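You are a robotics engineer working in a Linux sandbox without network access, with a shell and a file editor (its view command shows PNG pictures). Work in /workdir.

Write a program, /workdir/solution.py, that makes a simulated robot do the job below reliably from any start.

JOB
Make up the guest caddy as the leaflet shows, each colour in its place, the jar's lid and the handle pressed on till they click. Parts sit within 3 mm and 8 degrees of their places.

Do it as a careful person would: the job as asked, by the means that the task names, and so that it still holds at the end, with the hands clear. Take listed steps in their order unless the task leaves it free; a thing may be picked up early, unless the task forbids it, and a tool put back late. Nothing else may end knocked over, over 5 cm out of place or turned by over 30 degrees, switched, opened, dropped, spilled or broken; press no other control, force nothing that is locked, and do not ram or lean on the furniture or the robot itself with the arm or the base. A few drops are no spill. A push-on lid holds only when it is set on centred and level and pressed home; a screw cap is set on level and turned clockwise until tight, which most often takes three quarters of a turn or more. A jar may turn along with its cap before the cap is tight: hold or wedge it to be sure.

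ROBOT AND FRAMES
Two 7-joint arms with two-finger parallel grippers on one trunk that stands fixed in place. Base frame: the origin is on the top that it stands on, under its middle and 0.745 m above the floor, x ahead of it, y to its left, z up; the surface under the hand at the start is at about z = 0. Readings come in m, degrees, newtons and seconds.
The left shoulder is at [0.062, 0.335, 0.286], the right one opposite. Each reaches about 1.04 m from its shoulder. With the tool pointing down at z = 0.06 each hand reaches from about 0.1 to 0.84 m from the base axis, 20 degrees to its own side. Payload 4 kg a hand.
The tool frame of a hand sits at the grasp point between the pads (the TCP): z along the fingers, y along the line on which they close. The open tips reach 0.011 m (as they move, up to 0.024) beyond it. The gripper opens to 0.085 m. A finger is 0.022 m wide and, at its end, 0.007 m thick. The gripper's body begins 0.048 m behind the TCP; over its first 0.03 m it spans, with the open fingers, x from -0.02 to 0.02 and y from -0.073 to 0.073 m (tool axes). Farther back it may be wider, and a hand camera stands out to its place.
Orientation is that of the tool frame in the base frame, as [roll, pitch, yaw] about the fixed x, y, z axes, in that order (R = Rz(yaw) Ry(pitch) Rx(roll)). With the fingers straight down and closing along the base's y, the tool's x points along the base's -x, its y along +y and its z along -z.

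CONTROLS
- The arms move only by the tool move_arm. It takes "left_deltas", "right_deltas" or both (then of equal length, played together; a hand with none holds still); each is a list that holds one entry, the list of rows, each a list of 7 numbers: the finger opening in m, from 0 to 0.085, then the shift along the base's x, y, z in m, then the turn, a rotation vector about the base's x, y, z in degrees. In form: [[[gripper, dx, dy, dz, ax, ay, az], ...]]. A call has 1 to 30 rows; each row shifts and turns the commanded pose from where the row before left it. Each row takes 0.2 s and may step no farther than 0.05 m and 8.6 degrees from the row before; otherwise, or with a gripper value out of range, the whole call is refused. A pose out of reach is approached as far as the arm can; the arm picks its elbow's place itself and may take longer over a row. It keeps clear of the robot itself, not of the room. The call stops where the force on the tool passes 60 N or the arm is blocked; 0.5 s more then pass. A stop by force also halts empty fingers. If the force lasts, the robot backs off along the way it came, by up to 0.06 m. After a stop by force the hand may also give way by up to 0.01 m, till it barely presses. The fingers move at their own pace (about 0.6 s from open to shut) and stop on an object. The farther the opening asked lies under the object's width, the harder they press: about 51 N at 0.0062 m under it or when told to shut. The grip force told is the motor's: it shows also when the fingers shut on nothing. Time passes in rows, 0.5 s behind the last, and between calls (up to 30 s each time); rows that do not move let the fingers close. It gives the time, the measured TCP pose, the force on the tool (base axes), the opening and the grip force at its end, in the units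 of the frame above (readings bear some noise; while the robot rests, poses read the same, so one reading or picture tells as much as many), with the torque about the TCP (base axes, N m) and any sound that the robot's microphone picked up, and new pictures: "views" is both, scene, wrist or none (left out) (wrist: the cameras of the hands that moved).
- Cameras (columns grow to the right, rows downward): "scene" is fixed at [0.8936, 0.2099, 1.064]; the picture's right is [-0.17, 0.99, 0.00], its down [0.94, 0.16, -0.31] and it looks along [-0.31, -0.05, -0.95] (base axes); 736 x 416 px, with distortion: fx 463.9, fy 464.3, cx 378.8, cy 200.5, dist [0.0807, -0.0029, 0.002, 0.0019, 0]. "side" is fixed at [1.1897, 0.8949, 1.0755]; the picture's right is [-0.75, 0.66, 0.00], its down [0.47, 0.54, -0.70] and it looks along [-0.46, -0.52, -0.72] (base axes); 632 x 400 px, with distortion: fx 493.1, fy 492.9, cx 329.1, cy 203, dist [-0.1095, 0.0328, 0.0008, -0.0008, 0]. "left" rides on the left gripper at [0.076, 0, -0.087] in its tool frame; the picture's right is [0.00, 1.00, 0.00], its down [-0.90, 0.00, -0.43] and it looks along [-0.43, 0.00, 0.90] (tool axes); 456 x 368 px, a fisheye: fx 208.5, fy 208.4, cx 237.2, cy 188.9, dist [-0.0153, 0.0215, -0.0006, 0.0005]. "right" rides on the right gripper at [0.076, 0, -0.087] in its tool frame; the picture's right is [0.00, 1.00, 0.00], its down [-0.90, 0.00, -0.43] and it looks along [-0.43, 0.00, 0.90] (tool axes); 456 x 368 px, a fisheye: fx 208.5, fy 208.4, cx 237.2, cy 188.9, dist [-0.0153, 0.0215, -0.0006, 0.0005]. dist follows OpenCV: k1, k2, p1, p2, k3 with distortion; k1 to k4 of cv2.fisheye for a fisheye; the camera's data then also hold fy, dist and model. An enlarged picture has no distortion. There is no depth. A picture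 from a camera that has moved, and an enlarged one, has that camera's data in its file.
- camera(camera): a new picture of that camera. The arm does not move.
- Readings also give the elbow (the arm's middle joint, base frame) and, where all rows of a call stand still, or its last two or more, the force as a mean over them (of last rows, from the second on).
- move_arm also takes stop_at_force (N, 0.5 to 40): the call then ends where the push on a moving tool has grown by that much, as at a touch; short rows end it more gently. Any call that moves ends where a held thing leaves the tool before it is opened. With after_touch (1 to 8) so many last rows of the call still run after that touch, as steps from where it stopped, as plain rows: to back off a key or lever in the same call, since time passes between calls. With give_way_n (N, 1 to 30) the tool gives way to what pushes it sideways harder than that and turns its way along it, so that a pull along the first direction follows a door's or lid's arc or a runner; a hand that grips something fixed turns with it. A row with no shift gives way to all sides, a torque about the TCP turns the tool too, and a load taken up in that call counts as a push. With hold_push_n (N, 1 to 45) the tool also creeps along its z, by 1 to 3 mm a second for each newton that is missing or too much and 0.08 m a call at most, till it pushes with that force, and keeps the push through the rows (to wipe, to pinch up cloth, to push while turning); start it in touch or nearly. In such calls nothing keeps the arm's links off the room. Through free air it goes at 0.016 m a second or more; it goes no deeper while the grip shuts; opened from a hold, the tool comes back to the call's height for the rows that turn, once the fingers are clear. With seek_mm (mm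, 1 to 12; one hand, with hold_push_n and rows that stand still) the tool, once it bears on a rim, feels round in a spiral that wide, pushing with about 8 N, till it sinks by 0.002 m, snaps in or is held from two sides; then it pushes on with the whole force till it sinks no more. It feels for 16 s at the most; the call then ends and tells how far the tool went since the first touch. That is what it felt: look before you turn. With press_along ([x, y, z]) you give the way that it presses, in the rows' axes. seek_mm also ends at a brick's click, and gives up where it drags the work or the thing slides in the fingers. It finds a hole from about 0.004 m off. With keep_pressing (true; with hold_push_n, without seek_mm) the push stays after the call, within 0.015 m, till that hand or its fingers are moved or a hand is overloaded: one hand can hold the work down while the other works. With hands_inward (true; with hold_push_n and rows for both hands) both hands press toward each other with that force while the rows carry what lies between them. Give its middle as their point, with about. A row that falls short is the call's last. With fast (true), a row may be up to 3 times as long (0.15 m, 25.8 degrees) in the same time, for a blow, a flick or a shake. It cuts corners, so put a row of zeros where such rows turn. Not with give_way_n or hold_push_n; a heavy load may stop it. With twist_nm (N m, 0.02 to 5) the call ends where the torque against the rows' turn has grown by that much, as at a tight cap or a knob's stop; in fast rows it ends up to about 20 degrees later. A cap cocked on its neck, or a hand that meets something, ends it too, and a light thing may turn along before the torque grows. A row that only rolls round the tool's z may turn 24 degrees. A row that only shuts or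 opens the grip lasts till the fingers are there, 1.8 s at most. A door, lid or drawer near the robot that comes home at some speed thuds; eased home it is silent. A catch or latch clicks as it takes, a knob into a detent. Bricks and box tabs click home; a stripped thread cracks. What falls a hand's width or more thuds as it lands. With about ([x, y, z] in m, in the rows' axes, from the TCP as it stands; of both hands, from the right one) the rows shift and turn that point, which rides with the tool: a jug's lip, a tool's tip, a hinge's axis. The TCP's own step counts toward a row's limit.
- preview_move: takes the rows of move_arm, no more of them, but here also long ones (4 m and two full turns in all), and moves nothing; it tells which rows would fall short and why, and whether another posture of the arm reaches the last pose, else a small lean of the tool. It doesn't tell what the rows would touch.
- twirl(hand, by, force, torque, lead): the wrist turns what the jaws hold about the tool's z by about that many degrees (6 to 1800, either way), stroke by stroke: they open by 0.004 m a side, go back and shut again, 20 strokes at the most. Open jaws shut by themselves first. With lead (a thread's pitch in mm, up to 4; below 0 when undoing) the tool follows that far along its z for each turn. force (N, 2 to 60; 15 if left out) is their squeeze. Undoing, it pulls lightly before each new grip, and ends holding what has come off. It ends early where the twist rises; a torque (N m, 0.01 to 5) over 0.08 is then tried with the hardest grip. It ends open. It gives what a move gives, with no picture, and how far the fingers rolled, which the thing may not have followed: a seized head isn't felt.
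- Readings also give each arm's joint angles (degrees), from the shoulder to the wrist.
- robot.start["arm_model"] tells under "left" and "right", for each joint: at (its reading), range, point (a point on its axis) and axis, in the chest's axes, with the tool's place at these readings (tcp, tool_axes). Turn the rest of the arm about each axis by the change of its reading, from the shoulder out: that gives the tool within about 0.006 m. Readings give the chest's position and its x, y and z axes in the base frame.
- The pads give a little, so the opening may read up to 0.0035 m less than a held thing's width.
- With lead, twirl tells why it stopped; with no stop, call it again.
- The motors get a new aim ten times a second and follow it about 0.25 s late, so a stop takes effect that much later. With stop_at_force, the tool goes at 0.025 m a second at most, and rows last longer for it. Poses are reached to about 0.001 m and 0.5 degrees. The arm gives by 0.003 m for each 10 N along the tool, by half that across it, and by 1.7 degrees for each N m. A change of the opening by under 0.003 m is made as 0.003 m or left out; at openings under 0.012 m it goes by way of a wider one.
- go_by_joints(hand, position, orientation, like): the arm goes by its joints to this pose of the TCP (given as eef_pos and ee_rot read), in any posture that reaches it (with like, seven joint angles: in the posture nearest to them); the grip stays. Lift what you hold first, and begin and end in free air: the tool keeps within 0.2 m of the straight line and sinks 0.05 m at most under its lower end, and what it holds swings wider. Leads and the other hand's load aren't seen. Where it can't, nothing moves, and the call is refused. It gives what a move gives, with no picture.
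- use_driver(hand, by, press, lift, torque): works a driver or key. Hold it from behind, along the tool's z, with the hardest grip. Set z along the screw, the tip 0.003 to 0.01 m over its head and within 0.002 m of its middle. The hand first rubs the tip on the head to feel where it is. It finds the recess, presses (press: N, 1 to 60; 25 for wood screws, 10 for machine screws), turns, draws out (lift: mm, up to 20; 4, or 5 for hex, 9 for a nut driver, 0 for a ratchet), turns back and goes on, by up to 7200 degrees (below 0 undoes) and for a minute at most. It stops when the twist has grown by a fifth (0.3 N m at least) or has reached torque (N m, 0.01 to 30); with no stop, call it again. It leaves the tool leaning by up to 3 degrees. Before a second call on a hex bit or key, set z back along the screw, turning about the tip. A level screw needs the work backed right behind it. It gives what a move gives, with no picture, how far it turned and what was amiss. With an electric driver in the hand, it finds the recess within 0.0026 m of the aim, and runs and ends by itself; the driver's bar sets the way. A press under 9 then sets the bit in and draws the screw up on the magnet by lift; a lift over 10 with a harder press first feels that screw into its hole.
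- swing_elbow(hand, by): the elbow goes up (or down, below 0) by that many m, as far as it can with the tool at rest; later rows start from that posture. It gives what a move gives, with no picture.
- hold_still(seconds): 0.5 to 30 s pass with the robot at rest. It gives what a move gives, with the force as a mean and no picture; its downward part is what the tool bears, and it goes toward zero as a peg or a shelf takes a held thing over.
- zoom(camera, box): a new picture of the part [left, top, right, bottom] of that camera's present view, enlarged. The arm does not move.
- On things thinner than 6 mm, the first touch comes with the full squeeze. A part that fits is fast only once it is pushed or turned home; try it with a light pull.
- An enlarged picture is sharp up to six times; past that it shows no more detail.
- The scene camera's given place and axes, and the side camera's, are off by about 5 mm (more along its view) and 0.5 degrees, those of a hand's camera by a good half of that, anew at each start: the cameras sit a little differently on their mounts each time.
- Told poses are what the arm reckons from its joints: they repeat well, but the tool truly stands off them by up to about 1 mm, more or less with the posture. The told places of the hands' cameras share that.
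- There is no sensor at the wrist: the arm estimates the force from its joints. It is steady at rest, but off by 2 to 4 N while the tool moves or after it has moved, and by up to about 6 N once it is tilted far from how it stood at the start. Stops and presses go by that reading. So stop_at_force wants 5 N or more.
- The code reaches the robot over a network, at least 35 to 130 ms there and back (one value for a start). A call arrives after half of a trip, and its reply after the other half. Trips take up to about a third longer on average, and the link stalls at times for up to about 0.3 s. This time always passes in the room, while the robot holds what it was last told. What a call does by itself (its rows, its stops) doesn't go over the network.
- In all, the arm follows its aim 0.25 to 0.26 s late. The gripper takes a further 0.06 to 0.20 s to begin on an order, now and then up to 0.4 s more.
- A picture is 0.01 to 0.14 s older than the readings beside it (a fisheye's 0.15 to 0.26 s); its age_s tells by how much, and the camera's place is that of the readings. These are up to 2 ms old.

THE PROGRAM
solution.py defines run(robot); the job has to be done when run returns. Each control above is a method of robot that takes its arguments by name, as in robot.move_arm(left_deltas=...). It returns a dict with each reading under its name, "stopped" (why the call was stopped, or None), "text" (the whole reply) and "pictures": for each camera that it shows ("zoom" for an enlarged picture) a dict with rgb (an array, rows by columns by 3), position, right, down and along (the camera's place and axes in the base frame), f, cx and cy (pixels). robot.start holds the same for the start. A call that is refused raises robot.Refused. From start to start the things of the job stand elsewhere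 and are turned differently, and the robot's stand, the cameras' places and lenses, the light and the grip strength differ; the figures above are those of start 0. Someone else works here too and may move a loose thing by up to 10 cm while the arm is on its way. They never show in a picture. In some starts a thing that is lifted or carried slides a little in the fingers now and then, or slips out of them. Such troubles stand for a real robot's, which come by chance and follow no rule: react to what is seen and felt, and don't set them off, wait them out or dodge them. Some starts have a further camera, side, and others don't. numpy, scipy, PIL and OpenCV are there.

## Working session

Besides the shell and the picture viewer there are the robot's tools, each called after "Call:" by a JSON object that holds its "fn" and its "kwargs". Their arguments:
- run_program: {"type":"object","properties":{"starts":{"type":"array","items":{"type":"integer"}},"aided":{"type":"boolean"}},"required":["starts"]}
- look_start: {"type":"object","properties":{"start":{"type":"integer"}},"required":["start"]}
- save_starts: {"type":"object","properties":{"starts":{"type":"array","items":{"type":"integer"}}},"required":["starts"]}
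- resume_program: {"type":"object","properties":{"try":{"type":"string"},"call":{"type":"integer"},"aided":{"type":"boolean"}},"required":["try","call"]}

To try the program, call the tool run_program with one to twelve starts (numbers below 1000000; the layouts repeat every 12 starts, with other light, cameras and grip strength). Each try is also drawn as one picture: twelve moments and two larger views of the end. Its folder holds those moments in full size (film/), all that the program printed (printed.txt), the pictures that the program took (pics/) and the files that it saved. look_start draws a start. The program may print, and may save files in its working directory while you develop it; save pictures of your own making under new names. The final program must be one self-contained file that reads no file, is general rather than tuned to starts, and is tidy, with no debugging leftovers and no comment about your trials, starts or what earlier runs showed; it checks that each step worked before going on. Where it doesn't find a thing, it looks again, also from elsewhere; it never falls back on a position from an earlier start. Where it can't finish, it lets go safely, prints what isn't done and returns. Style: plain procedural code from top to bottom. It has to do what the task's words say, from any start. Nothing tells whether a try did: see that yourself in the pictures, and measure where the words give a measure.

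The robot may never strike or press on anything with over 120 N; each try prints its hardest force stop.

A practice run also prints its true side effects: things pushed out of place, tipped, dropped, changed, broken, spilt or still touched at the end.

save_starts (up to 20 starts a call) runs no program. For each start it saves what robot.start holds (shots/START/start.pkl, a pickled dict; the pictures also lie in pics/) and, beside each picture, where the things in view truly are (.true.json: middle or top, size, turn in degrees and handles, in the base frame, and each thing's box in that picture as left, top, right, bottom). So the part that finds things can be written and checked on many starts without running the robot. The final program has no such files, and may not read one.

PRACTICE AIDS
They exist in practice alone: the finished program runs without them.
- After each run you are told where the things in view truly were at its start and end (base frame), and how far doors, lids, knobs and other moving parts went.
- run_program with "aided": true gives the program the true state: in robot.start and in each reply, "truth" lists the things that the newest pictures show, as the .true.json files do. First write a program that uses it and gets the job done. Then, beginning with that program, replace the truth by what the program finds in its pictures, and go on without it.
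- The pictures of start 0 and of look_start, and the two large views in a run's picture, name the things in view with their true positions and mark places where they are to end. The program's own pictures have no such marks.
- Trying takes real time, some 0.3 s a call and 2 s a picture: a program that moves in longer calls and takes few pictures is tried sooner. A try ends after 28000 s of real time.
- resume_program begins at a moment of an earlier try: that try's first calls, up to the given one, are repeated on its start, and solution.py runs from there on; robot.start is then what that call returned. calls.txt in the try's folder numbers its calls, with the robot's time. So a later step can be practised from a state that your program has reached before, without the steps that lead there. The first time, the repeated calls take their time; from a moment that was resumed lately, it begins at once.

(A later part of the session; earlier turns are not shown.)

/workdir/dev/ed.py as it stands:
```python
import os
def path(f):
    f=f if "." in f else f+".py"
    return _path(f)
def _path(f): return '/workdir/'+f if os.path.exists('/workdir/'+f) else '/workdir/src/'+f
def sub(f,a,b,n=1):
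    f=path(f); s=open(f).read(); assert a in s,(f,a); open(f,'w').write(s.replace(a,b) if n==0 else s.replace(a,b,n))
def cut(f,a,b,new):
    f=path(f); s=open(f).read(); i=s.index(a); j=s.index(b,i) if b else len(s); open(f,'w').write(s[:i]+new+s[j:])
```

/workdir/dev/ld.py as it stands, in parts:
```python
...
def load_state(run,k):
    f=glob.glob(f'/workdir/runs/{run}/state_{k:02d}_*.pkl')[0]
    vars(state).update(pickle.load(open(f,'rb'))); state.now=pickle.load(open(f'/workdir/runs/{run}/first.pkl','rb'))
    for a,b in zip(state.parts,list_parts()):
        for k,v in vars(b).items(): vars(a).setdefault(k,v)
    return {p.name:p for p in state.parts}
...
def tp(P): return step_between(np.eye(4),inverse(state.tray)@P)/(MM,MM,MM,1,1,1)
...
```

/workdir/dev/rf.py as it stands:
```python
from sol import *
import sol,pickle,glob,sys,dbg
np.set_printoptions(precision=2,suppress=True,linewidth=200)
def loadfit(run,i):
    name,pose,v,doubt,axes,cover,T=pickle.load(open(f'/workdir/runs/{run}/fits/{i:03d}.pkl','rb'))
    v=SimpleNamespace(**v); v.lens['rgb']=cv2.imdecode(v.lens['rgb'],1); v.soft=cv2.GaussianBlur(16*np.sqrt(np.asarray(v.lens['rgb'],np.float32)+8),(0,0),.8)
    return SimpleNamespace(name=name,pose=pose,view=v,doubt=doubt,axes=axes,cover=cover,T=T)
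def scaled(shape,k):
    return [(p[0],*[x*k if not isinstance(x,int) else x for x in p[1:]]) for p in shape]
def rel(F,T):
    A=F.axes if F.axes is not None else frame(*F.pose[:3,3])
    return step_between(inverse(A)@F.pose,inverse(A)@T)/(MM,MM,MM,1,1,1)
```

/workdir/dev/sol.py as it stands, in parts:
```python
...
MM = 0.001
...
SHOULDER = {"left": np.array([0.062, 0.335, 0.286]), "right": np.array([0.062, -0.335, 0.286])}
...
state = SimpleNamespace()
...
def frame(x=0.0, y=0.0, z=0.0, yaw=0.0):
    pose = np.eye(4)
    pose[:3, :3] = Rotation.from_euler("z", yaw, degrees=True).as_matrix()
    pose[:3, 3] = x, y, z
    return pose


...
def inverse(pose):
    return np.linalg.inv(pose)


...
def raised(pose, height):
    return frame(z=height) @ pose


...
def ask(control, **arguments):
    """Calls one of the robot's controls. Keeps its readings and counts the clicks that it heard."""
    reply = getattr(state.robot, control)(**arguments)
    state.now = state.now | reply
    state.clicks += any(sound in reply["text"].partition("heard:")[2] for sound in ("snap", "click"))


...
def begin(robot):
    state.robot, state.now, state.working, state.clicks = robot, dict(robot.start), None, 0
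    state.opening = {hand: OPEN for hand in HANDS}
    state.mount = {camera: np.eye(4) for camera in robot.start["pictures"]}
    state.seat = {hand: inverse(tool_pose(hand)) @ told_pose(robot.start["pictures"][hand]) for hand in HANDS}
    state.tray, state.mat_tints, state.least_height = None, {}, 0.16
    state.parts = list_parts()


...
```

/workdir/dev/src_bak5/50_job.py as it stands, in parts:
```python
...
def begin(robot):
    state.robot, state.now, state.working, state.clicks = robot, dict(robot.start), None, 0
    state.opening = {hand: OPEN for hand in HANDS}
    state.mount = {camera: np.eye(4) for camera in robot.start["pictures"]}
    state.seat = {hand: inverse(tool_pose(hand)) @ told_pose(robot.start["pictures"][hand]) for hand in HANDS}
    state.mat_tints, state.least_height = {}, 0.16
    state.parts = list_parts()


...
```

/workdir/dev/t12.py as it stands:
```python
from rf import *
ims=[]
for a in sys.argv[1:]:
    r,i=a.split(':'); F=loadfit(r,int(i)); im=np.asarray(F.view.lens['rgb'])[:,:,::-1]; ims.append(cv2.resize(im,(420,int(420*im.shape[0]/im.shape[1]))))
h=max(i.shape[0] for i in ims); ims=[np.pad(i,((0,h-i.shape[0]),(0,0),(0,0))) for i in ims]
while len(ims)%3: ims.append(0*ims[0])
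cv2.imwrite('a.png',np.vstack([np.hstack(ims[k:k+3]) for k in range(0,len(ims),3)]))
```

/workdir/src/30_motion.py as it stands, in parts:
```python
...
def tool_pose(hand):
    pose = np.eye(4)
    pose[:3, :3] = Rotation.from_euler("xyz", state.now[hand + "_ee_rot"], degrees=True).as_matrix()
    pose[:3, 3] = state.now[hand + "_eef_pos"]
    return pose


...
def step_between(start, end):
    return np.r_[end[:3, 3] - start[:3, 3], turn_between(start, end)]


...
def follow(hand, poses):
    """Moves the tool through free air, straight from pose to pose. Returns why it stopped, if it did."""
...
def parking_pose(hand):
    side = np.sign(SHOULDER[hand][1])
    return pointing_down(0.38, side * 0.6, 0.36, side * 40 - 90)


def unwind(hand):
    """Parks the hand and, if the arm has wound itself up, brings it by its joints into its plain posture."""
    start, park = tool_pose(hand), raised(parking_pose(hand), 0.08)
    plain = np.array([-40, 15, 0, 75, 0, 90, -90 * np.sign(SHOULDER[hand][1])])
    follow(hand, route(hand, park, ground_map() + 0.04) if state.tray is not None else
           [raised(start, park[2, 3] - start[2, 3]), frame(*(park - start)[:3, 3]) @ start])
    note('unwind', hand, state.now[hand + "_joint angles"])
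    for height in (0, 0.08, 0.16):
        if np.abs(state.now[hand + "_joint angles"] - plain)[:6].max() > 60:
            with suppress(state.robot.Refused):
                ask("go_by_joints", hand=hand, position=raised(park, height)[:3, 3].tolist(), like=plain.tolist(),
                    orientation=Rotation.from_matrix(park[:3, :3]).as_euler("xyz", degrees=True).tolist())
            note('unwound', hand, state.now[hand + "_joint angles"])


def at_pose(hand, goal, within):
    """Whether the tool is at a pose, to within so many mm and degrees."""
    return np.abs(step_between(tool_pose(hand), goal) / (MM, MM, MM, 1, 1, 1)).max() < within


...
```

Call:
{"fn": "run_program", "kwargs": {"starts": [1014,5,17,0,13,9], "aided": true}}

```text
start 1014: the program ran to its end; ended at 32 s after 8 calls; force stops 0; side effects: none; picture: runs/031_start1014/film.png
truly, at the start (base frame, m): long divider middle [0.55, -0.041, 0.029], turned 45.0 degrees; short divider middle [0.325, -0.177, 0.029], turned 45.0 degrees; short divider middle [0.686, 0.184, 0.029], turned 45.0 degrees; bottle block middle [0.242, -0.023, 0.034], turned 45.0 degrees; bottle block middle [0.532, 0.267, 0.034], turned 45.0 degrees; toothbrush block middle [0.171, -0.093, 0.034], turned 45.0 degrees; soap dish middle [0.295, -0.09, 0.034], turned 45.0 degrees; lavender soap middle [0.378, -0.209, 0.023], turned 45.0 degrees; travel shampoo bottle middle [0.161, -0.168, 0.054], turned 1.0 degrees; travel conditioner bottle middle [0.73, 0.327, 0.054], turned -147.0 degrees; travel body wash bottle middle [0.318, -0.236, 0.054], turned 119.0 degrees; travel lotion bottle middle [0.231, -0.127, 0.054], turned 11.0 degrees; travel toothbrush middle [0.624, 0.372, 0.076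], turned 45.0 degrees; travel toothbrush middle [0.693, 0.371, 0.076], turned 45.0 degrees; bath cap carton middle [0.593, 0.329, 0.047], turned 45.0 degrees; nail kit carton middle [0.694, 0.12, 0.047], turned -46.0 degrees
truly, at the end (base frame, m): long divider middle [0.55, -0.041, 0.029], turned 45.0 degrees; short divider middle [0.325, -0.177, 0.029], turned 45.0 degrees; short divider middle [0.686, 0.184, 0.029], turned 45.0 degrees; bottle block middle [0.242, -0.023, 0.034], turned 45.0 degrees; bottle block middle [0.532, 0.267, 0.034], turned 45.0 degrees; toothbrush block middle [0.171, -0.093, 0.034], turned 45.0 degrees; soap dish middle [0.295, -0.09, 0.034], turned 45.0 degrees; lavender soap middle [0.378, -0.209, 0.023], turned 45.0 degrees; travel shampoo bottle middle [0.161, -0.168, 0.054], turned 1.0 degrees; travel conditioner bottle middle [0.73, 0.327, 0.054], turned -147.0 degrees; travel body wash bottle middle [0.318, -0.236, 0.054], turned 119.0 degrees; travel lotion bottle middle [0.231, -0.127, 0.054], turned 11.0 degrees; travel toothbrush middle [0.624, 0.372, 0.076], turned 45.0 degrees; travel toothbrush middle [0.693, 0.371, 0.076], turned 45.0 degrees; bath cap carton middle [0.593, 0.329, 0.047], turned 45.0 degrees; nail kit carton middle [0.694, 0.12, 0.047], turned -46.0 degrees
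time: 18.2
left_eef_pos: [0.38, 0.5999, 0.4404]
left_ee_rot: [180.0, -0.2, 129.8]
left_force: [0.1, -1.2, -0.2]
left_torque: [0.19, 0.04, -0.03]
left_width: 0.0853
left_finger_force: 0.0
left_joint angles: [-37.6, 15.0, 3.9, 64.4, -0.8, 100.6, -88.6]
left_elbow: [0.1441, 0.4011, 0.6919]
right_eef_pos: [0.4519, -0.0866, 0.3027]
right_ee_rot: [180.0, 0.0, -180.0]
right_force: [-0.2, 0.0, 0.0]
right_torque: [0.02, -0.02, -0.02]
right_width: 0.0853
right_finger_force: 0.0
right_joint angles: [17.8, 23.1, -21.1, 79.9, 8.3, 78.6, 140.9]
right_elbow: [0.2169, -0.2859, 0.6741]
chest position: [-0.0001, -0.0001, 0.2858]
chest axes: [[1.0, 0.0, 0.0], [0.0, 1.0, 0.0], [0.0, 0.0, 1.0]]
time: 31.7
left_eef_pos: [0.3801, 0.5999, 0.4401]
left_ee_rot: [180.0, -0.2, 129.8]
left_force: [-0.1, -1.1, -0.1]
left_torque: [0.23, 0.03, -0.04]
left_width: 0.0853
left_finger_force: 0.1
left_joint angles: [-37.6, 15.0, 3.9, 64.4, -0.8, 100.6, -88.6]
left_elbow: [0.1441, 0.4011, 0.6919]
right_eef_pos: [0.3805, -0.6001, 0.4397]
right_ee_rot: [180.0, 0.0, 49.8]
right_force: [0.0, 1.0, -0.6]
right_torque: [-0.09, 0.1, 0.03]
right_width: 0.0853
right_finger_force: 0.0
right_joint angles: [-40.4, 15.2, -0.2, 64.3, 0.0, 100.5, 90.1]
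right_elbow: [0.1399, -0.4049, 0.6919]
chest position: [-0.0001, -0.0001, 0.2858]
chest axes: [[1.0, 0.0, 0.0], [0.0, 1.0, 0.0], [0.0, 0.0, 1.0]]
[-37.6, 15.0, 3.9, 64.4, -0.8, 100.6, -88.6] [0.3801, 0.5999, 0.4401] [180.0, -0.2, 129.8]
[-40.4, 15.2, -0.2, 64.3, 0.0, 100.5, 90.1] [0.3805, -0.6001, 0.4397] [180.0, 0.0, 49.8]
Stopped: probe
Not done: long divider, left short divider, right short divider, left bottle block, right bottle block, toothbrush block, soap dish, green bottle, yellow bottle, blue bottle, pink bottle, teal toothbrush, red toothbrush, jar, soap, jar's lid, orange carton, white carton, handle

start 5: the program ran to its end; ended at 34 s after 8 calls; force stops 0; side effects: none; picture: runs/031_start5/film.png
truly, at the start (base frame, m): long divider middle [0.585, -0.076, 0.029], turned 45.0 degrees; short divider middle [0.361, -0.212, 0.029], turned 45.0 degrees; short divider middle [0.721, 0.148, 0.029], turned 45.0 degrees; bottle block middle [0.277, -0.058, 0.034], turned 45.0 degrees; bottle block middle [0.567, 0.232, 0.034], turned 45.0 degrees; toothbrush block middle [0.206, -0.129, 0.034], turned 45.0 degrees; soap dish middle [0.33, -0.125, 0.034], turned 45.0 degrees; lavender soap middle [0.4, -0.29, 0.023], turned -113.0 degrees; travel shampoo bottle middle [0.272, -0.254, 0.054], turned -49.0 degrees; travel conditioner bottle middle [0.702, 0.289, 0.054], turned 145.0 degrees; travel body wash bottle middle [0.195, -0.201, 0.054], turned -110.0 degrees; travel lotion bottle middle [0.329, -0.322, 0.054], turned 169.0 degrees; travel toothbrush middle [0.659, 0.337, 0.076], turned 45.0 degrees; travel toothbrush middle [0.728, 0.335, 0.076], turned 45.0 degrees; bath cap carton middle [0.629, 0.293, 0.047],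 turned 45.0 degrees; nail kit carton middle [0.621, 0.165, 0.047], turned 45.0 degrees
truly, at the end (base frame, m): long divider middle [0.585, -0.076, 0.029], turned 45.0 degrees; short divider middle [0.361, -0.212, 0.029], turned 45.0 degrees; short divider middle [0.721, 0.148, 0.029], turned 45.0 degrees; bottle block middle [0.277, -0.058, 0.034], turned 45.0 degrees; bottle block middle [0.567, 0.232, 0.034], turned 45.0 degrees; toothbrush block middle [0.206, -0.129, 0.034], turned 45.0 degrees; soap dish middle [0.33, -0.125, 0.034], turned 45.0 degrees; lavender soap middle [0.4, -0.29, 0.023], turned -113.0 degrees; travel shampoo bottle middle [0.272, -0.254, 0.054], turned -49.0 degrees; travel conditioner bottle middle [0.702, 0.289, 0.054], turned 145.0 degrees; travel body wash bottle middle [0.195, -0.201, 0.054], turned -110.0 degrees; travel lotion bottle middle [0.329, -0.322, 0.054], turned 169.0 degrees; travel toothbrush middle [0.659, 0.337, 0.076], turned 45.0 degrees; travel toothbrush middle [0.728, 0.335, 0.076], turned 45.0 degrees; bath cap carton middle [0.629, 0.293, 0.047], turned 45.0 degrees; nail kit carton middle [0.621, 0.165, 0.047], turned 45.0 degrees
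time: 18.0
left_eef_pos: [0.3798, 0.5996, 0.4399]
left_ee_rot: [-180.0, -0.1, 129.7]
left_force: [0.1, 0.0, 0.0]
left_torque: [-0.09, 0.07, -0.06]
left_width: 0.0851
left_finger_force: 0.0
left_joint angles: [-38.7, 15.0, 2.3, 64.5, -0.5, 100.5, -88.9]
left_elbow: [0.142, 0.402, 0.692]
right_eef_pos: [0.3678, -0.0779, 0.3272]
right_ee_rot: [-180.0, 0.0, -180.0]
right_force: [0.5, 0.1, 0.2]
right_torque: [0.0, 0.07, 0.01]
right_width: 0.0851
right_finger_force: 0.1
right_joint angles: [27.1, 13.1, -15.5, 88.3, 3.6, 79.1, 137.1]
right_elbow: [0.1461, -0.292, 0.6961]
chest position: [0.0, 0.0, 0.2859]
chest axes: [[1.0, 0.0, 0.0], [0.0, 1.0, 0.0], [0.0, 0.0, 1.0]]
time: 33.5
left_eef_pos: [0.3799, 0.5996, 0.44]
left_ee_rot: [-180.0, -0.1, 129.7]
left_force: [0.1, 0.0, -0.2]
left_torque: [-0.1, 0.08, -0.05]
left_width: 0.0851
left_finger_force: 0.1
left_joint angles: [-38.7, 15.0, 2.3, 64.5, -0.5, 100.5, -88.9]
left_elbow: [0.142, 0.402, 0.692]
right_eef_pos: [0.3801, -0.6001, 0.4398]
right_ee_rot: [-179.8, -0.1, 50.0]
right_force: [0.7, -0.6, -0.4]
right_torque: [0.16, 0.06, 0.1]
right_width: 0.0851
right_finger_force: 0.0
right_joint angles: [-41.1, 15.3, -1.0, 64.1, 0.2, 100.8, 90.2]
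right_elbow: [0.1399, -0.4071, 0.692]
chest position: [0.0, 0.0, 0.2859]
chest axes: [[1.0, 0.0, 0.0], [0.0, 1.0, 0.0], [0.0, 0.0, 1.0]]
[-38.7, 15.0, 2.3, 64.5, -0.5, 100.5, -88.9] [0.3799, 0.5996, 0.44] [-180.0, -0.1, 129.7]
[-41.1, 15.3, -1.0, 64.1, 0.2, 100.8, 90.2] [0.3801, -0.6001, 0.4398] [-179.8, -0.1, 50.0]
Stopped: probe
Not done: long divider, left short divider, right short divider, left bottle block, right bottle block, toothbrush block, soap dish, green bottle, yellow bottle, blue bottle, pink bottle, teal toothbrush, red toothbrush, jar, soap, jar's lid, orange carton, white carton, handle

start 17: the program ran to its end; ended at 30 s after 8 calls; force stops 0; side effects: none; picture: runs/031_start17/film.png
truly, at the start (base frame, m): long divider middle [0.585, -0.076, 0.029], turned 45.0 degrees; short divider middle [0.361, -0.212, 0.029], turned 45.0 degrees; short divider middle [0.721, 0.148, 0.029], turned 45.0 degrees; bottle block middle [0.277, -0.058, 0.034], turned 45.0 degrees; bottle block middle [0.567, 0.232, 0.034], turned 45.0 degrees; toothbrush block middle [0.206, -0.129, 0.034], turned 45.0 degrees; soap dish middle [0.33, -0.125, 0.034], turned 45.0 degrees; lavender soap middle [0.4, -0.29, 0.023], turned -113.0 degrees; travel shampoo bottle middle [0.272, -0.254, 0.054], turned -49.0 degrees; travel conditioner bottle middle [0.702, 0.289, 0.054], turned 145.0 degrees; travel body wash bottle middle [0.195, -0.201, 0.054], turned -110.0 degrees; travel lotion bottle middle [0.329, -0.322, 0.054], turned 169.0 degrees; travel toothbrush middle [0.659, 0.337, 0.076], turned 45.0 degrees; travel toothbrush middle [0.728, 0.335, 0.076], turned 45.0 degrees; bath cap carton middle [0.629, 0.293, 0.047], turned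 45.0 degrees; nail kit carton middle [0.621, 0.165, 0.047], turned 45.0 degrees
truly, at the end (base frame, m): long divider middle [0.585, -0.076, 0.029], turned 45.0 degrees; short divider middle [0.361, -0.212, 0.029], turned 45.0 degrees; short divider middle [0.721, 0.148, 0.029], turned 45.0 degrees; bottle block middle [0.277, -0.058, 0.034], turned 45.0 degrees; bottle block middle [0.567, 0.232, 0.034], turned 45.0 degrees; toothbrush block middle [0.206, -0.129, 0.034], turned 45.0 degrees; soap dish middle [0.33, -0.125, 0.034], turned 45.0 degrees; lavender soap middle [0.4, -0.29, 0.023], turned -113.0 degrees; travel shampoo bottle middle [0.272, -0.254, 0.054], turned -49.0 degrees; travel conditioner bottle middle [0.702, 0.289, 0.054], turned 145.0 degrees; travel body wash bottle middle [0.195, -0.201, 0.054], turned -110.0 degrees; travel lotion bottle middle [0.329, -0.322, 0.054], turned 169.0 degrees; travel toothbrush middle [0.659, 0.337, 0.076], turned 45.0 degrees; travel toothbrush middle [0.728, 0.335, 0.076], turned 45.0 degrees; bath cap carton middle [0.629, 0.293, 0.047], turned 45.0 degrees; nail kit carton middle [0.621, 0.165, 0.047], turned 45.0 degrees
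time: 18.5
left_eef_pos: [0.3804, 0.5998, 0.4398]
left_ee_rot: [-179.9, -0.2, 129.9]
left_force: [-0.4, 0.2, 1.4]
left_torque: [0.03, 0.05, 0.08]
left_width: 0.0851
left_finger_force: 0.0
left_joint angles: [-39.6, 15.2, 0.8, 64.3, 0.0, 100.6, -89.5]
left_elbow: [0.1418, 0.4049, 0.692]
right_eef_pos: [0.4324, -0.1559, 0.2592]
right_ee_rot: [180.0, 0.0, -180.0]
right_force: [-0.1, 0.1, 0.1]
right_torque: [-0.01, -0.03, 0.0]
right_width: 0.0851
right_finger_force: 0.0
right_joint angles: [-5.2, 21.8, -41.8, 94.7, 15.3, 69.4, 139.9]
right_elbow: [0.211, -0.3509, 0.6781]
chest position: [0.0002, -0.0001, 0.2859]
chest axes: [[1.0, 0.0, 0.0], [0.0, 1.0, 0.0], [0.0, 0.0, 1.0]]
time: 30.1
left_eef_pos: [0.3803, 0.5998, 0.4398]
left_ee_rot: [-179.9, -0.2, 129.9]
left_force: [-0.9, 0.5, 1.2]
left_torque: [-0.01, 0.05, 0.07]
left_width: 0.0851
left_finger_force: 0.1
left_joint angles: [-39.6, 15.2, 0.8, 64.3, 0.0, 100.6, -89.5]
left_elbow: [0.141, 0.404, 0.692]
right_eef_pos: [0.38, -0.5998, 0.4396]
right_ee_rot: [-180.0, 0.0, 50.2]
right_force: [0.6, 0.5, -1.6]
right_torque: [0.06, 0.17, -0.17]
right_width: 0.0851
right_finger_force: 0.1
right_joint angles: [-41.4, 15.1, -1.5, 64.4, 0.4, 100.5, 90.2]
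right_elbow: [0.139, -0.4059, 0.692]
chest position: [0.0002, -0.0001, 0.2859]
chest axes: [[1.0, 0.0, 0.0], [0.0, 1.0, 0.0], [0.0, 0.0, 1.0]]
[-39.6, 15.2, 0.8, 64.3, 0.0, 100.6, -89.5] [0.3803, 0.5998, 0.4398] [-179.9, -0.2, 129.9]
[-41.4, 15.1, -1.5, 64.4, 0.4, 100.5, 90.2] [0.38, -0.5998, 0.4396] [-180.0, 0.0, 50.2]
Stopped: probe
Not done: long divider, left short divider, right short divider, left bottle block, right bottle block, toothbrush block, soap dish, green bottle, yellow bottle, blue bottle, pink bottle, teal toothbrush, red toothbrush, jar, soap, jar's lid, orange carton, white carton, handle

start 0: the program ran to its end; ended at 20 s after 7 calls; force stops 0; side effects: none; picture: runs/031_start0/film.png
truly, at the start (base frame, m): long divider middle [0.668, 0.21, 0.029], turned 90.0 degrees; short divider middle [0.605, -0.045, 0.029], turned 90.0 degrees; short divider middle [0.605, 0.465, 0.029], turned 90.0 degrees; bottle block middle [0.437, 0.005, 0.034], turned 90.0 degrees; bottle block middle [0.437, 0.415, 0.034], turned 90.0 degrees; toothbrush block middle [0.437, -0.095, 0.034], turned 90.0 degrees; soap dish middle [0.667, -0.11, 0.034], turned 174.0 degrees; lavender soap middle [0.665, -0.03, 0.023], turned 90.0 degrees; travel shampoo bottle middle [0.562, -0.194, 0.054], turned 146.0 degrees; travel conditioner bottle middle [0.688, 0.553, 0.054], turned 137.0 degrees; travel body wash bottle middle [0.644, -0.179, 0.054], turned -74.0 degrees; travel lotion bottle middle [0.492, -0.188, 0.054], turned -65.0 degrees; travel toothbrush middle [0.428, 0.554, 0.076], turned 90.0 degrees; travel toothbrush middle [0.478, 0.602, 0.076], turned 90.0 degrees; bath cap carton middle [0.437, 0.502, 0.047], turned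 90.0 degrees; nail kit carton middle [0.522, 0.406, 0.047], turned 90.0 degrees
truly, at the end (base frame, m): long divider middle [0.668, 0.21, 0.029], turned 90.0 degrees; short divider middle [0.605, -0.045, 0.029], turned 90.0 degrees; short divider middle [0.605, 0.465, 0.029], turned 90.0 degrees; bottle block middle [0.437, 0.005, 0.034], turned 90.0 degrees; bottle block middle [0.437, 0.415, 0.034], turned 90.0 degrees; toothbrush block middle [0.437, -0.095, 0.034], turned 90.0 degrees; soap dish middle [0.667, -0.11, 0.034], turned 174.0 degrees; lavender soap middle [0.665, -0.03, 0.023], turned 90.0 degrees; travel shampoo bottle middle [0.562, -0.194, 0.054], turned 146.0 degrees; travel conditioner bottle middle [0.688, 0.553, 0.054], turned 137.0 degrees; travel body wash bottle middle [0.644, -0.179, 0.054], turned -74.0 degrees; travel lotion bottle middle [0.492, -0.188, 0.054], turned -65.0 degrees; travel toothbrush middle [0.428, 0.554, 0.076], turned 90.0 degrees; travel toothbrush middle [0.478, 0.602, 0.076], turned 90.0 degrees; bath cap carton middle [0.437, 0.502, 0.047], turned 90.0 degrees; nail kit carton middle [0.522, 0.406, 0.047], turned 90.0 degrees
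time: 20.0
left_eef_pos: [0.3796, 0.6003, 0.4399]
left_ee_rot: [-180.0, 0.0, 179.9]
left_force: [1.0, 0.2, -1.5]
left_torque: [-0.06, 0.31, -0.06]
left_width: 0.0851
left_finger_force: 0.1
left_joint angles: [-13.4, 16.6, 40.9, 65.6, -11.0, 101.5, -129.1]
left_elbow: [0.179, 0.365, 0.688]
right_eef_pos: [0.3797, -0.5999, 0.4402]
right_ee_rot: [180.0, -0.2, 50.2]
right_force: [0.1, 0.5, 0.6]
right_torque: [0.06, -0.04, -0.08]
right_width: 0.0851
right_finger_force: 0.1
right_joint angles: [-40.4, 15.0, 0.1, 64.5, -0.3, 100.5, 90.7]
right_elbow: [0.1389, -0.4052, 0.692]
chest position: [0.0001, 0.0001, 0.2856]
chest axes: [[1.0, 0.0, 0.0], [0.0, 1.0, 0.0], [0.0, 0.0, 1.0]]
[-13.4, 16.6, 40.9, 65.6, -11.0, 101.5, -129.1] [0.3796, 0.6003, 0.4399] [-180.0, 0.0, 179.9]
[-40.4, 15.0, 0.1, 64.5, -0.3, 100.5, 90.7] [0.3797, -0.5999, 0.4402] [180.0, -0.2, 50.2]
Stopped: probe
Not done: long divider, left short divider, right short divider, left bottle block, right bottle block, toothbrush block, soap dish, green bottle, yellow bottle, blue bottle, pink bottle, teal toothbrush, red toothbrush, jar, soap, jar's lid, orange carton, white carton, handle

start 13: the program ran to its end; ended at 13 s after 5 calls; force stops 0; side effects: none; picture: runs/031_start13/film.png
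truly, at the start (base frame, m): long divider middle [0.668, 0.21, 0.029], turned 90.0 degrees; short divider middle [0.605, -0.045, 0.029], turned 90.0 degrees; short divider middle [0.605, 0.465, 0.029], turned 90.0 degrees; bottle block middle [0.528, 0.003, 0.034], turned 28.0 degrees; bottle block middle [0.437, 0.415, 0.034], turned 90.0 degrees; toothbrush block middle [0.521, -0.177, 0.034], turned 138.0 degrees; soap dish middle [0.625, -0.183, 0.034], turned -145.0 degrees; lavender soap middle [0.668, -0.016, 0.023], turned 37.0 degrees; travel shampoo bottle middle [0.652, -0.09, 0.054], turned 173.0 degrees; travel conditioner bottle middle [0.438, 0.595, 0.054], turned 166.0 degrees; travel body wash bottle middle [0.45, -0.119, 0.054], turned 58.0 degrees; travel lotion bottle middle [0.567, -0.076, 0.054], turned -40.0 degrees; travel toothbrush middle [0.428, 0.554, 0.076], turned 90.0 degrees; travel toothbrush middle [0.478, 0.602, 0.076], turned 90.0 degrees; bath cap carton middle [0.437, 0.502, 0.047], turned 90.0 degrees; nail kit carton middle [0.522, 0.406, 0.047], turned 90.0 degrees
truly, at the end (base frame, m): long divider middle [0.668, 0.21, 0.029], turned 90.0 degrees; short divider middle [0.605, -0.045, 0.029], turned 90.0 degrees; short divider middle [0.605, 0.465, 0.029], turned 90.0 degrees; bottle block middle [0.528, 0.003, 0.034], turned 28.0 degrees; bottle block middle [0.437, 0.415, 0.034], turned 90.0 degrees; toothbrush block middle [0.521, -0.177, 0.034], turned 138.0 degrees; soap dish middle [0.625, -0.183, 0.034], turned -145.0 degrees; lavender soap middle [0.668, -0.016, 0.023], turned 37.0 degrees; travel shampoo bottle middle [0.652, -0.09, 0.054], turned 173.0 degrees; travel conditioner bottle middle [0.438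, 0.595, 0.054], turned 166.0 degrees; travel body wash bottle middle [0.45, -0.119, 0.054], turned 58.0 degrees; travel lotion bottle middle [0.567, -0.076, 0.054], turned -40.0 degrees; travel toothbrush middle [0.428, 0.554, 0.076], turned 90.0 degrees; travel toothbrush middle [0.478, 0.602, 0.076], turned 90.0 degrees; bath cap carton middle [0.437, 0.502, 0.047], turned 90.0 degrees; nail kit carton middle [0.522, 0.406, 0.047], turned 90.0 degrees
time: 12.8
left_eef_pos: [0.3803, 0.5994, 0.4397]
left_ee_rot: [180.0, 0.0, 179.9]
left_force: [1.3, 2.0, -0.2]
left_torque: [-0.21, -0.03, 0.13]
left_width: 0.0852
left_finger_force: 0.1
left_joint angles: [-14.3, 16.5, 39.2, 65.5, -10.6, 101.4, -129.7]
left_elbow: [0.178, 0.367, 0.6879]
right_eef_pos: [0.3801, -0.5996, 0.4403]
right_ee_rot: [-179.9, 0.0, 50.3]
right_force: [-1.9, 1.2, -2.0]
right_torque: [-0.17, -0.38, -0.06]
right_width: 0.0852
right_finger_force: 0.1
right_joint angles: [-40.1, 15.2, 0.3, 64.2, -0.1, 100.7, 90.6]
right_elbow: [0.141, -0.4049, 0.6921]
chest position: [-0.0, -0.0002, 0.2859]
chest axes: [[1.0, 0.0, 0.0], [0.0, 1.0, 0.0], [0.0, 0.0, 1.0]]
[-14.3, 16.5, 39.2, 65.5, -10.6, 101.4, -129.7] [0.3803, 0.5994, 0.4397] [180.0, 0.0, 179.9]
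[-40.1, 15.2, 0.3, 64.2, -0.1, 100.7, 90.6] [0.3801, -0.5996, 0.4403] [-179.9, 0.0, 50.3]
Stopped: probe
Not done: long divider, left short divider, right short divider, left bottle block, right bottle block, toothbrush block, soap dish, green bottle, yellow bottle, blue bottle, pink bottle, teal toothbrush, red toothbrush, jar, soap, jar's lid, orange carton, white carton, handle

start 9: the program ran to its end; ended at 8 s after 4 calls; force stops 0; side effects: none; picture: runs/031_start9/film.png
truly, at the start (base frame, m): long divider middle [0.668, 0.21, 0.029], turned 90.0 degrees; short divider middle [0.605, -0.045, 0.029], turned 90.0 degrees; short divider middle [0.605, 0.465, 0.029], turned 90.0 degrees; bottle block middle [0.437, 0.005, 0.034], turned 90.0 degrees; bottle block middle [0.437, 0.415, 0.034], turned 90.0 degrees; toothbrush block middle [0.46, -0.09, 0.034], turned -1.0 degrees; soap dish middle [0.522, -0.005, 0.034], turned 90.0 degrees; lavender soap middle [0.67, -0.085, 0.023], turned -88.0 degrees; travel shampoo bottle middle [0.513, -0.171, 0.054], turned 9.0 degrees; travel conditioner bottle middle [0.619, 0.601, 0.054], turned -84.0 degrees; travel body wash bottle middle [0.362, -0.166, 0.014], turned -88.0 degrees; travel lotion bottle middle [0.613, -0.147, 0.054], turned -30.0 degrees; travel toothbrush middle [0.428, 0.554, 0.076], turned 90.0 degrees; travel toothbrush middle [0.478, 0.602, 0.076], turned 90.0 degrees; bath cap carton middle [0.65, 0.538, 0.047], turned 171.0 degrees; nail kit carton middle [0.665, 0.388, 0.047], turned 92.0 degrees
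truly, at the end (base frame, m): long divider middle [0.668, 0.21, 0.029], turned 90.0 degrees; short divider middle [0.605, -0.045, 0.029], turned 90.0 degrees; short divider middle [0.605, 0.465, 0.029], turned 90.0 degrees; bottle block middle [0.437, 0.005, 0.034], turned 90.0 degrees; bottle block middle [0.437, 0.415, 0.034], turned 90.0 degrees; toothbrush block middle [0.46, -0.09, 0.034], turned -1.0 degrees; soap dish middle [0.522, -0.005, 0.034], turned 90.0 degrees; lavender soap middle [0.67, -0.085, 0.023], turned -88.0 degrees; travel shampoo bottle middle [0.513, -0.171, 0.054], turned 9.0 degrees; travel conditioner bottle middle [0.619, 0.601, 0.054], turned -84.0 degrees; travel body wash bottle middle [0.362, -0.166, 0.014], turned -88.0 degrees; travel lotion bottle middle [0.613, -0.147, 0.054], turned -30.0 degrees; travel toothbrush middle [0.428, 0.554, 0.076], turned 90.0 degrees; travel toothbrush middle [0.478, 0.602, 0.076], turned 90.0 degrees; bath cap carton middle [0.65, 0.538, 0.047], turned 171.0 degrees; nail kit carton middle [0.665, 0.388, 0.047], turned 92.0 degrees
[-14.1, 16.6, 39.7, 65.4, -10.7, 101.5, -129.6] [0.3801, 0.6001, 0.4399] [180.0, 0.0, 180.0]
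[-11.8, 16.9, 43.5, 65.6, -11.9, 101.6, -128.3] [0.3798, -0.6004, 0.4401] [180.0, 0.1, -179.9]
Stopped: probe
Not done: long divider, left short divider, right short divider, left bottle block, right bottle block, toothbrush block, soap dish, green bottle, yellow bottle, blue bottle, pink bottle, teal toothbrush, red toothbrush, jar, soap, jar's lid, orange carton, white carton, handle
```

```bash
cd /workdir && python3 - <<'E'
import sys; sys.path.insert(0,'dev')
from ed import *
cut('30_motion','def unwind(hand):','def at_pose','''def unwind(hand):
    """Lifts the hand high and parks it by the arm's joints, so that the arm has its plain posture whatever it had."""
    start, park = tool_pose(hand), raised(parking_pose(hand), 0.08)
    plain = [-40, 15, 0, 65, 0, 100, -90 * float(np.sign(SHOULDER[hand][1]))]
    for share in (0, 0.5, 1):
        follow(hand, [frame(*(park - start)[:3, 3] * (share, share, 1)) @ start])
        with suppress(state.robot.Refused):
            return ask("go_by_joints", hand=hand, position=park[:3, 3].tolist(), like=plain,
                       orientation=Rotation.from_matrix(park[:3, :3]).as_euler("xyz", degrees=True).tolist())


''')
sub('50_job','state.tray, state.mat_tints, state.least_height = None, {}, 0.16','state.mat_tints, state.least_height = {}, 0.16')
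E
python3 dev/st.py 029 | cut -c1-330
```

```text
== 029_start1008
   right bottle block: pll58 LOST@-108,204,40 F(1.02)t0/0e1 pll58 LOST@-33,80,62 F(0.95)t180/0e1 rel58 rel58 pll58 ok
   toothbrush block: pll58 LOST@-82,-200,97 F(1.02)t0/0e1 pll58 ok
   soap dish: rer82 pll82 F(1.00)t0/0e1 pll82 LOST@-77,-202,40 F(1.00)t0/0e2 pll82 ok
   yellow bottle: pll27 LOST@-14,-15,80 F(0.85)t110/112e1 rel28 LOST@55,38,88 F(0.90)t112/112e0 rel28 rel27 pll27 ok
   blue bottle: rer27 pll27 LOST@-11,-175,60 F(0.88)t1/0e0 pll27 ok
   teal toothbrush: pll9 LOST@-80,176,100 F(0.89)t69/68e1 white carton:rel55 rel10 ofr10 over:place ok
   orange carton: pll55 LOST@33,58,98 F(0.97)t1/0e0 ok
   handle: pll18 LOST@-121,-1,41 F(0.88) pll18 ok
== 029_start1009
   toothbrush block: pll58 LOST@-26,-314,115 F(0.99)t0/0e1 rer58 pll58 ok
   yellow bottle: pll27 LOST@-84,238,119 F(0.91)t91/90e1 white carton:rel55 rel28 rel27 pll27 ok
   orange carton: pll55 LOST@34,58,103 F(1.01)t49/49e1 rel40 pll55 LOST@-30,219,40 F(1.01)t0/0e1 pll55 ok
   white carton: pll55 pll55 LOST@-49,-201,41 F(1.02)t0/0e1 pll55 ok
   handle: pll18 LOST@-99,0,61 F(0.86) pll18 LOST@-124,0,41 F(0.91) pll18 ok
== 029_start1010
   long divider: plr6 LOST@124,1,41 F(1.00)t0/0e1 plr6 ok
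   right short divider: pll6 LOST@60,255,41 F(1.00)t0/0e0 pll6 ok
   right bottle block: pll58 LOST@-119,274,130 F(1.02)t0/0e0 pll58 ok
   yellow bottle: rel27 pll27 LOST@-9,-201,40 F(0.96)t0/0e1 pll27 ok
   red toothbrush: pll9 LOST@-33,14,71 F(0.93)t90/90e1 FAILED
   orange carton: rel40 LOST@-17,-106,121 F(0.97)t90/90e0 rer40 plr55 ok
   handle: pll18 LOST@-50,-2,121 F(0.73) FAILED
== 029_start1011
   long divider: pll6 LOST@0,0,62 F(0.99)t93/90e1 ofr34 F(1.00)t85/90e1 ofl34 over:place ok
   right short divider: pll6 LOST@3,48,70 F(0.98)t7/6e2 pll6 ok
   left bottle block: pll58 LOST@-109,-205,41 F(1.01)t0/0e1 pll58 ok
   green bottle: plr27 LOST@-18,-215,50 F(0.93)t0/0e0 plr27 ok
   teal toothbrush: pll9 LOST@-38,9,99 F(0.89)t86/87e3 FAILED
   red toothbrush: pll9 LOST@-70,392,41 F(0.90)t1/0e2 pll9 ok
   orange carton: pll55 LOST@-5,121,120 F(0.96)t90/90e1 rel55 rer55 pll55 ok
   handle: pll18 LOST@-123,0,40 F(0.89) pll18 LOST@-104,0,61 F(0.86) pll18 ok
== 029_start1012
   long divider: pll6 LOST@123,-1,40 F(1.00)t0/0e2 pll6 ok
   left short divider: pll6 LOST@31,-153,71 F(0.93)t94/94e2 ofr34 over:rest pll6 ok
   left bottle block: pll58 LOST@-108,-206,41 F(0.97)t0/0e1 pll58 LOST@-95,-184,161 F(1.00)t0/0e2 pll58 ok
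   soap dish: pll82 LOST@-4,-170,80 F(1.02)t0/0e2 pll82 ok
   green bottle: rel27 LOST@127,-224,40 F(0.99)t0/0e2 rel27 pll27 ok
   blue bottle: rer27 LOST@48,-382,40 F(0.99)t0/0e1 rer27 pll27 ok
   teal toothbrush: pll9 LOST@-120,344,40 F(0.94)t1/0e2 pll9 ok
   soap: rer40 LOST@130,-300,41 F(1.02)t0/0e1 rer40 pll62 ok
   jar's lid: pll55 LOST@120,318,39 F(0.97) pll55 ok
   handle: pll18 LOST@-123,-1,41 F(0.88) pll18 ok
== 029_start1013
   green bottle: pll27 LOST@-7,-212,51 F(0.96)t0/0e0 plr27 ok
   pink bottle: rel27 LOST@115,-355,41 F(0.95)t0/0e1 rer27 pll27 ok
== 029_start1014
   left bottle block: pll58 F(0.88)t46/0e24 FAILED
   toothbrush block: rel58 F(0.91)t0/0e0 rel58 F(0.87)t0/0e0 rel58 F(0.87)t0/0e0 rel58 F(0.93)t0/0e0 rel58 F(0.92)t0/0e0 rel58 F(0.91)t0/0e0 rel58 F(0.92)t0/0e1 rel58 F(0.90)t0/0e0 rel58 F(0.89)t0/0e0 rel58 F(0.91)t0/0e1 rel58 F(0.90)t0/0e1 rel58 F(0.89)t0/0e1 rel58 F(0.89)t0/0e1 rel58 FAILED
   soap dish: F(toothbrush block0.87)t0/0e1 pll58 F(1.02)t0/0e2 pll58 F(1.02)t0/0e3 pll58 F(1.02)t0/0e2 pll58 F(1.01)t0/0e2 pll58 F(1.02)t0/0e1 pll58 F(1.01)t0/0e2 pll58 F(1.02)t0/0e2 pll58 F(1.02)t0/0e2 pll58 F(1.01)t0/0e2 pll58 F(1.01)t0/0e2 pll58 F(1.00)t0/0e2 pll58 F(1.01)t0/0e2 pll58 F(1.02)t0/0e2 pll58 FAILED
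   blue bottle: F(soap dish1.00)t0/0e2 pll27 F(0.95)t0/0e1 pll27 F(0.96)t0/0e1 pll27 F(0.95)t0/0e1 pll27 F(0.95)t0/0e1 pll27 F(0.94)t0/0e1 pll27 F(0.95)t0/0e1 pll27 F(0.94)t0/0e1 pll27 F(0.96)t0/0e1 pll27 F(0.97)t0/0e1 pll27 F(0.91)t0/0e1 pll27 F(0.96)t0/0e1 pll27 F(0.96)t0/0e1 pll27 F(0.94)t0/0e1 pll27 FAILED
   pink bottle: F(blue bottle0.95)t0/0e1 pll27 F(0.95)t0/0e2 pll27 LOST@-40,-215,75 F(0.91)t90/90e1 rel22 F(0.92)t91/90e1 rel22 F(0.91)t90/90e1 toothbrush block:rel58 rel28 rer27 pll27 ok
   handle: pll18 LOST@-124,-1,41 F(0.89) pll18 ok
== 029_start1015
   toothbrush block: rer58 pll58 LOST@-86,-255,113 F(0.98)t0/0e1 pll58 ok
   blue bottle: pll27 LOST@-66,-328,40 F(0.96)t0/0e2 pll27 ok
   jar: pll56 LOST@5,137,122 F(0.65) FAILED
   handle: pll18 LOST@-123,0,40 F(0.87) pll18 F(0.89) ofr8 ofr8 over:place pll18 pll18 LOST@-123,0,40 F(0.79) FAILED
== 029_start1016
   toothbrush block: pll58 LOST@-88,-302,65 F(0.97)t1/0e1 pll58 ok
   soap dish: pll82 LOST@-24,-215,40 F(1.01)t1/0e2 pll82 ok
   teal toothbrush: pll9 LOST@-120,344,41 F(0.96)t0/0e1 pll9 LOST@-85,200,101 F(0.90)t91/90e2 rel10 ofr10 over:place over:place over:place over:place ofr10 over:place over:place over:place over:place ofr10 over:place over:place over:place over:place ofr10 LOST@-133,-72,233 F(0.93)t90/90e1 ofr10 over:place ok
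   jar: pll56 LOST@64,117,80 F(0.62) FAILED
   orange carton: pll55 LOST@8,100,121 F(0.96)t28/28e1 pll55 ok
   white carton: pll55 LOST@26,147,80 F(0.98)t89/90e1 rel55 pll55 ok
   handle: pll18 LOST@-124,-2,40 F(0.85) pll18 ok
== 029_start1017
   left short divider: pll6 LOST@51,-225,74 F(0.94)t122/122e1 FAILED
```

```bash
cd /workdir && X='\] (search|mould|press|dump|over) |look_round' python3 dev/st.py 029_start1010 "orange carton" | cut -c1-170; X='\] (search|mould|press|dump|over|fit) |look_round' python3 dev/st.py 029 "carton" | grep -E "==|plan|grip" | cut -c1-100
```

```text
== 029_start1010
 * orange carton
    [704] plan orange carton rest left 0.04 0.053 12.8114 
    [711] fit 107 grip carton 0.94 [1.32 -0.34 0.91 0.01 -0.05 -0.12] 
    [719] grip 40.0 2.8 
    [724] DROP orange carton 
    [725] LOST orange carton [-16.7 -106.2 121.0 0.1 0.1 0.3] 
    [749] find_again orange carton 0.9 [71.4 -81.6 94.1 0.3 -90.0 0.2] 
    [749] TRUE orange carton [37.0 -82.0 94.2] tilt 90 ('tilt', 90, 'miss', array([-0.3, 0.5, -0.1])) 
    [749] plan orange carton rest right 0.04 0.053 8.7285 
    [761] fit 108 grip carton 1.0 [1.42 0.62 0.23 0.16 0.05 0.07] 
    [766] grip 40.0 2.0 
    [772] fit 109 measure_in_hand carton 0.99 [-0.23 0.6 -0.18 0.07 -0.26 0.07] 
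    [774] ! move_arm ['heard: crack', 'stopped in row 8 (right hand): touch'] 
    [774] put orange carton short -0.7 slide 0.0 off [0.5 0.0 -0.8 0.0 0.0 0.3] [-0.1, -1.3, -0.8] 
    [778] fit 110 look_after carton 0.76 [-0.12 1.32 0.27 0.06 -0.06 0.21] 
    [778] fit 111 look_after carton 0.76 [0.16 1.7 0.48 0.23 -0.01 -0.17] 
    [778] plan orange carton place right 0.055 0.068 15.5773 
    [786] fit 112 grip carton 0.84 [-0.16 -2.1 0.55 -0.14 0.16 -0.11] 
    [792] grip 54.4 3.7 
    [796] fit 113 measure_in_hand carton 0.85 [-0.28 0.64 1.36 0.4 0.11 -0.08] 
    [796] fit 114 measure_in_hand carton 0.86 [-0.38 0.65 1.6 0.42 0.17 -0.12] 
    [797] fit 115 measure_hosts tray 0.92 [1.18 1.2 0.23 -0.01 0.01 0.02] 
    [803] put orange carton short -0.4 slide 0.0 off [0.5 -0.6 -0.5 0.0 -0.1 -0.1] [-0.4, -1.2, 2.7] 
    [807] fit 116 look_after carton 0.85 [-0.34 -0.39 0.55 -0.08 0.08 0.06] 
    [807] PLACE orange carton True [0.2 -0.6 0.0] in tray [34.1 57.4 6.0] 
== 029_start1008
    [1113] plan orange carton place left 0.055 0.068 15.7184 
    [1123] grip 54.3 3.6 
    [1133] plan white carton place left 0.055 0.068 15.7376 
    [1144] grip 54.3 3.8 
== 029_start1009
    [797] plan orange carton place left 0.055 0.068 15.7195 
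    [810] grip 54.4 3.5 
    [834] plan orange carton rest left 0.04 0.053 12.604 
    [850] grip 39.6 4.2 
    [861] plan orange carton place left 0.055 0.068 15.4491 
    [878] grip 54.8 3.2 
    [885] plan orange carton place left 0.055 0.068 15.4484 
    [900] grip 54.4 4.1 
    [916] plan white carton place left 0.055 0.068 15.7384 
    [933] grip 54.8 3.6 
    [959] plan white carton place left 0.055 0.068 15.7391 
    [972] grip 54.8 3.3 
    [979] plan white carton place left 0.055 0.068 15.7291 
    [994] grip 54.4 3.7 
== 029_start1010
    [704] plan orange carton rest left 0.04 0.053 12.8114 
    [719] grip 40.0 2.8 
    [749] plan orange carton rest right 0.04 0.053 8.7285 
    [766] grip 40.0 2.0 
    [778] plan orange carton place right 0.055 0.068 15.5773 
    [792] grip 54.4 3.7 
    [807] plan white carton place left 0.055 0.068 15.2358 
    [826] grip 54.4 3.7 
== 029_start1011
    [874] plan orange carton place left 0.055 0.068 15.719 
    [884] grip 54.7 3.2 
    [909] plan orange carton rest left 0.055 0.068 15.6397 
    [920] grip 54.7 4.3 
    [931] plan orange carton rest right 0.055 0.068 13.9997 
    [947] grip 54.7 2.0 
    [959] plan orange carton place left 0.055 0.068 15.2387 
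    [977] grip 54.1 2.5 
    [992] plan white carton place left 0.055 0.068 15.4614 
    [1005] grip 54.7 2.7 
== 029_start1012
    [981] plan orange carton place left 0.055 0.068 15.7178 
    [995] grip 54.7 3.2 
    [1008] plan white carton place left 0.055 0.068 15.1907 
    [1021] grip 54.7 2.8 
== 029_start1013
    [677] plan orange carton place left 0.055 0.068 15.7472 
    [693] grip 54.9 2.1 
    [708] plan white carton place left 0.055 0.068 15.6424 
    [720] grip 54.9 4.4 
== 029_start1014
    [1833] plan orange carton place left 0.055 0.068 15.7506 
    [1848] grip 54.8 4.0 
    [1864] plan white carton place left 0.055 0.068 14.1724 
    [1880] grip 54.8 3.9 
== 029_start1015
    [682] plan orange carton place left 0.055 0.068 15.4674 
    [693] plan orange carton place left 0.055 0.068 15.43 
    [710] grip 54.9 2.0 
    [725] plan white carton place left 0.055 0.068 14.9883 
    [743] grip 54.9 3.1 
== 029_start1016
    [1033] plan orange carton place left 0.055 0.068 15.7193 
    [1053] grip 54.7 1.8 
    [1078] plan orange carton place left 0.055 0.068 15.5294 
    [1096] grip 54.7 3.4 
    [1112] plan white carton place left 0.055 0.068 15.1687 
    [1129] grip 54.7 3.7 
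    [1158] plan white carton rest left 0.055 0.061 10.6334 
    [1176] grip 54.7 4.0 
    [1188] plan white carton place left 0.055 0.068 15.7018 
    [1207] grip 54.7 3.7 
== 029_start1017
```

```bash
cd /workdir/dev && python3 t12.py 029_start1010:108 029_start1010:109 029_start1010:110 029_start1010:112; sed -n 764,778p ../runs/029_start1010/calls.txt; python3 - <<'E'
from ld import *
from rf import loadfit
P=load_state('029_start1010',16)
for i in (108,109,110):
    F=loadfit('029_start1010',i)
    for sh,pose,h in F.view.hands[:2]:
        if h=='right': print(i,tp(pose),tp(F.T), 'tool in part',step_between(np.eye(4),inverse(F.T)@pose)/(MM,MM,MM,1,1,1))
E
grep -rl "crack" ../runs/*/log.txt
```

```text
764 1198.2 s move_arm
765 1202.2 s move_arm
766 1203.3 s move_arm
767 1205.1 s move_arm
768 1208.2 s move_arm
769 1211.4 s move_arm
770 1213.0 s swing_elbow
771 1214.0 s move_arm
772 1214.0 s zoom
773 1215.7 s move_arm
774 1218.7 s move_arm
775 1219.6 s move_arm
776 1222.5 s move_arm
777 1223.5 s move_arm
778 1223.5 s zoom
108 [ -45.38  -82.96  155.3  -166.24   -0.78  -68.7 ] [ 72.88 -81.05  94.37   0.5  -90.03   0.2 ] tool in part [ 61.01  -0.78 118.23 166.17   0.42 -69.05]
109 [ -34.94 -200.64  100.22  166.17   -0.61  -68.99] [ -50.95 -201.4    29.72   -0.21    0.43   -0.43] tool in part [ 15.48   0.62  70.62 166.46   0.15 -68.38]
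110 [   7.28 -199.39  112.43  166.32    0.66  -68.37] [ -49.79 -198.34   -0.72    0.06   -0.04    0.56] tool in part [ 57.12  -1.49 113.11 166.44  -0.19 -68.48]
../runs/029_start1010/log.txt
```

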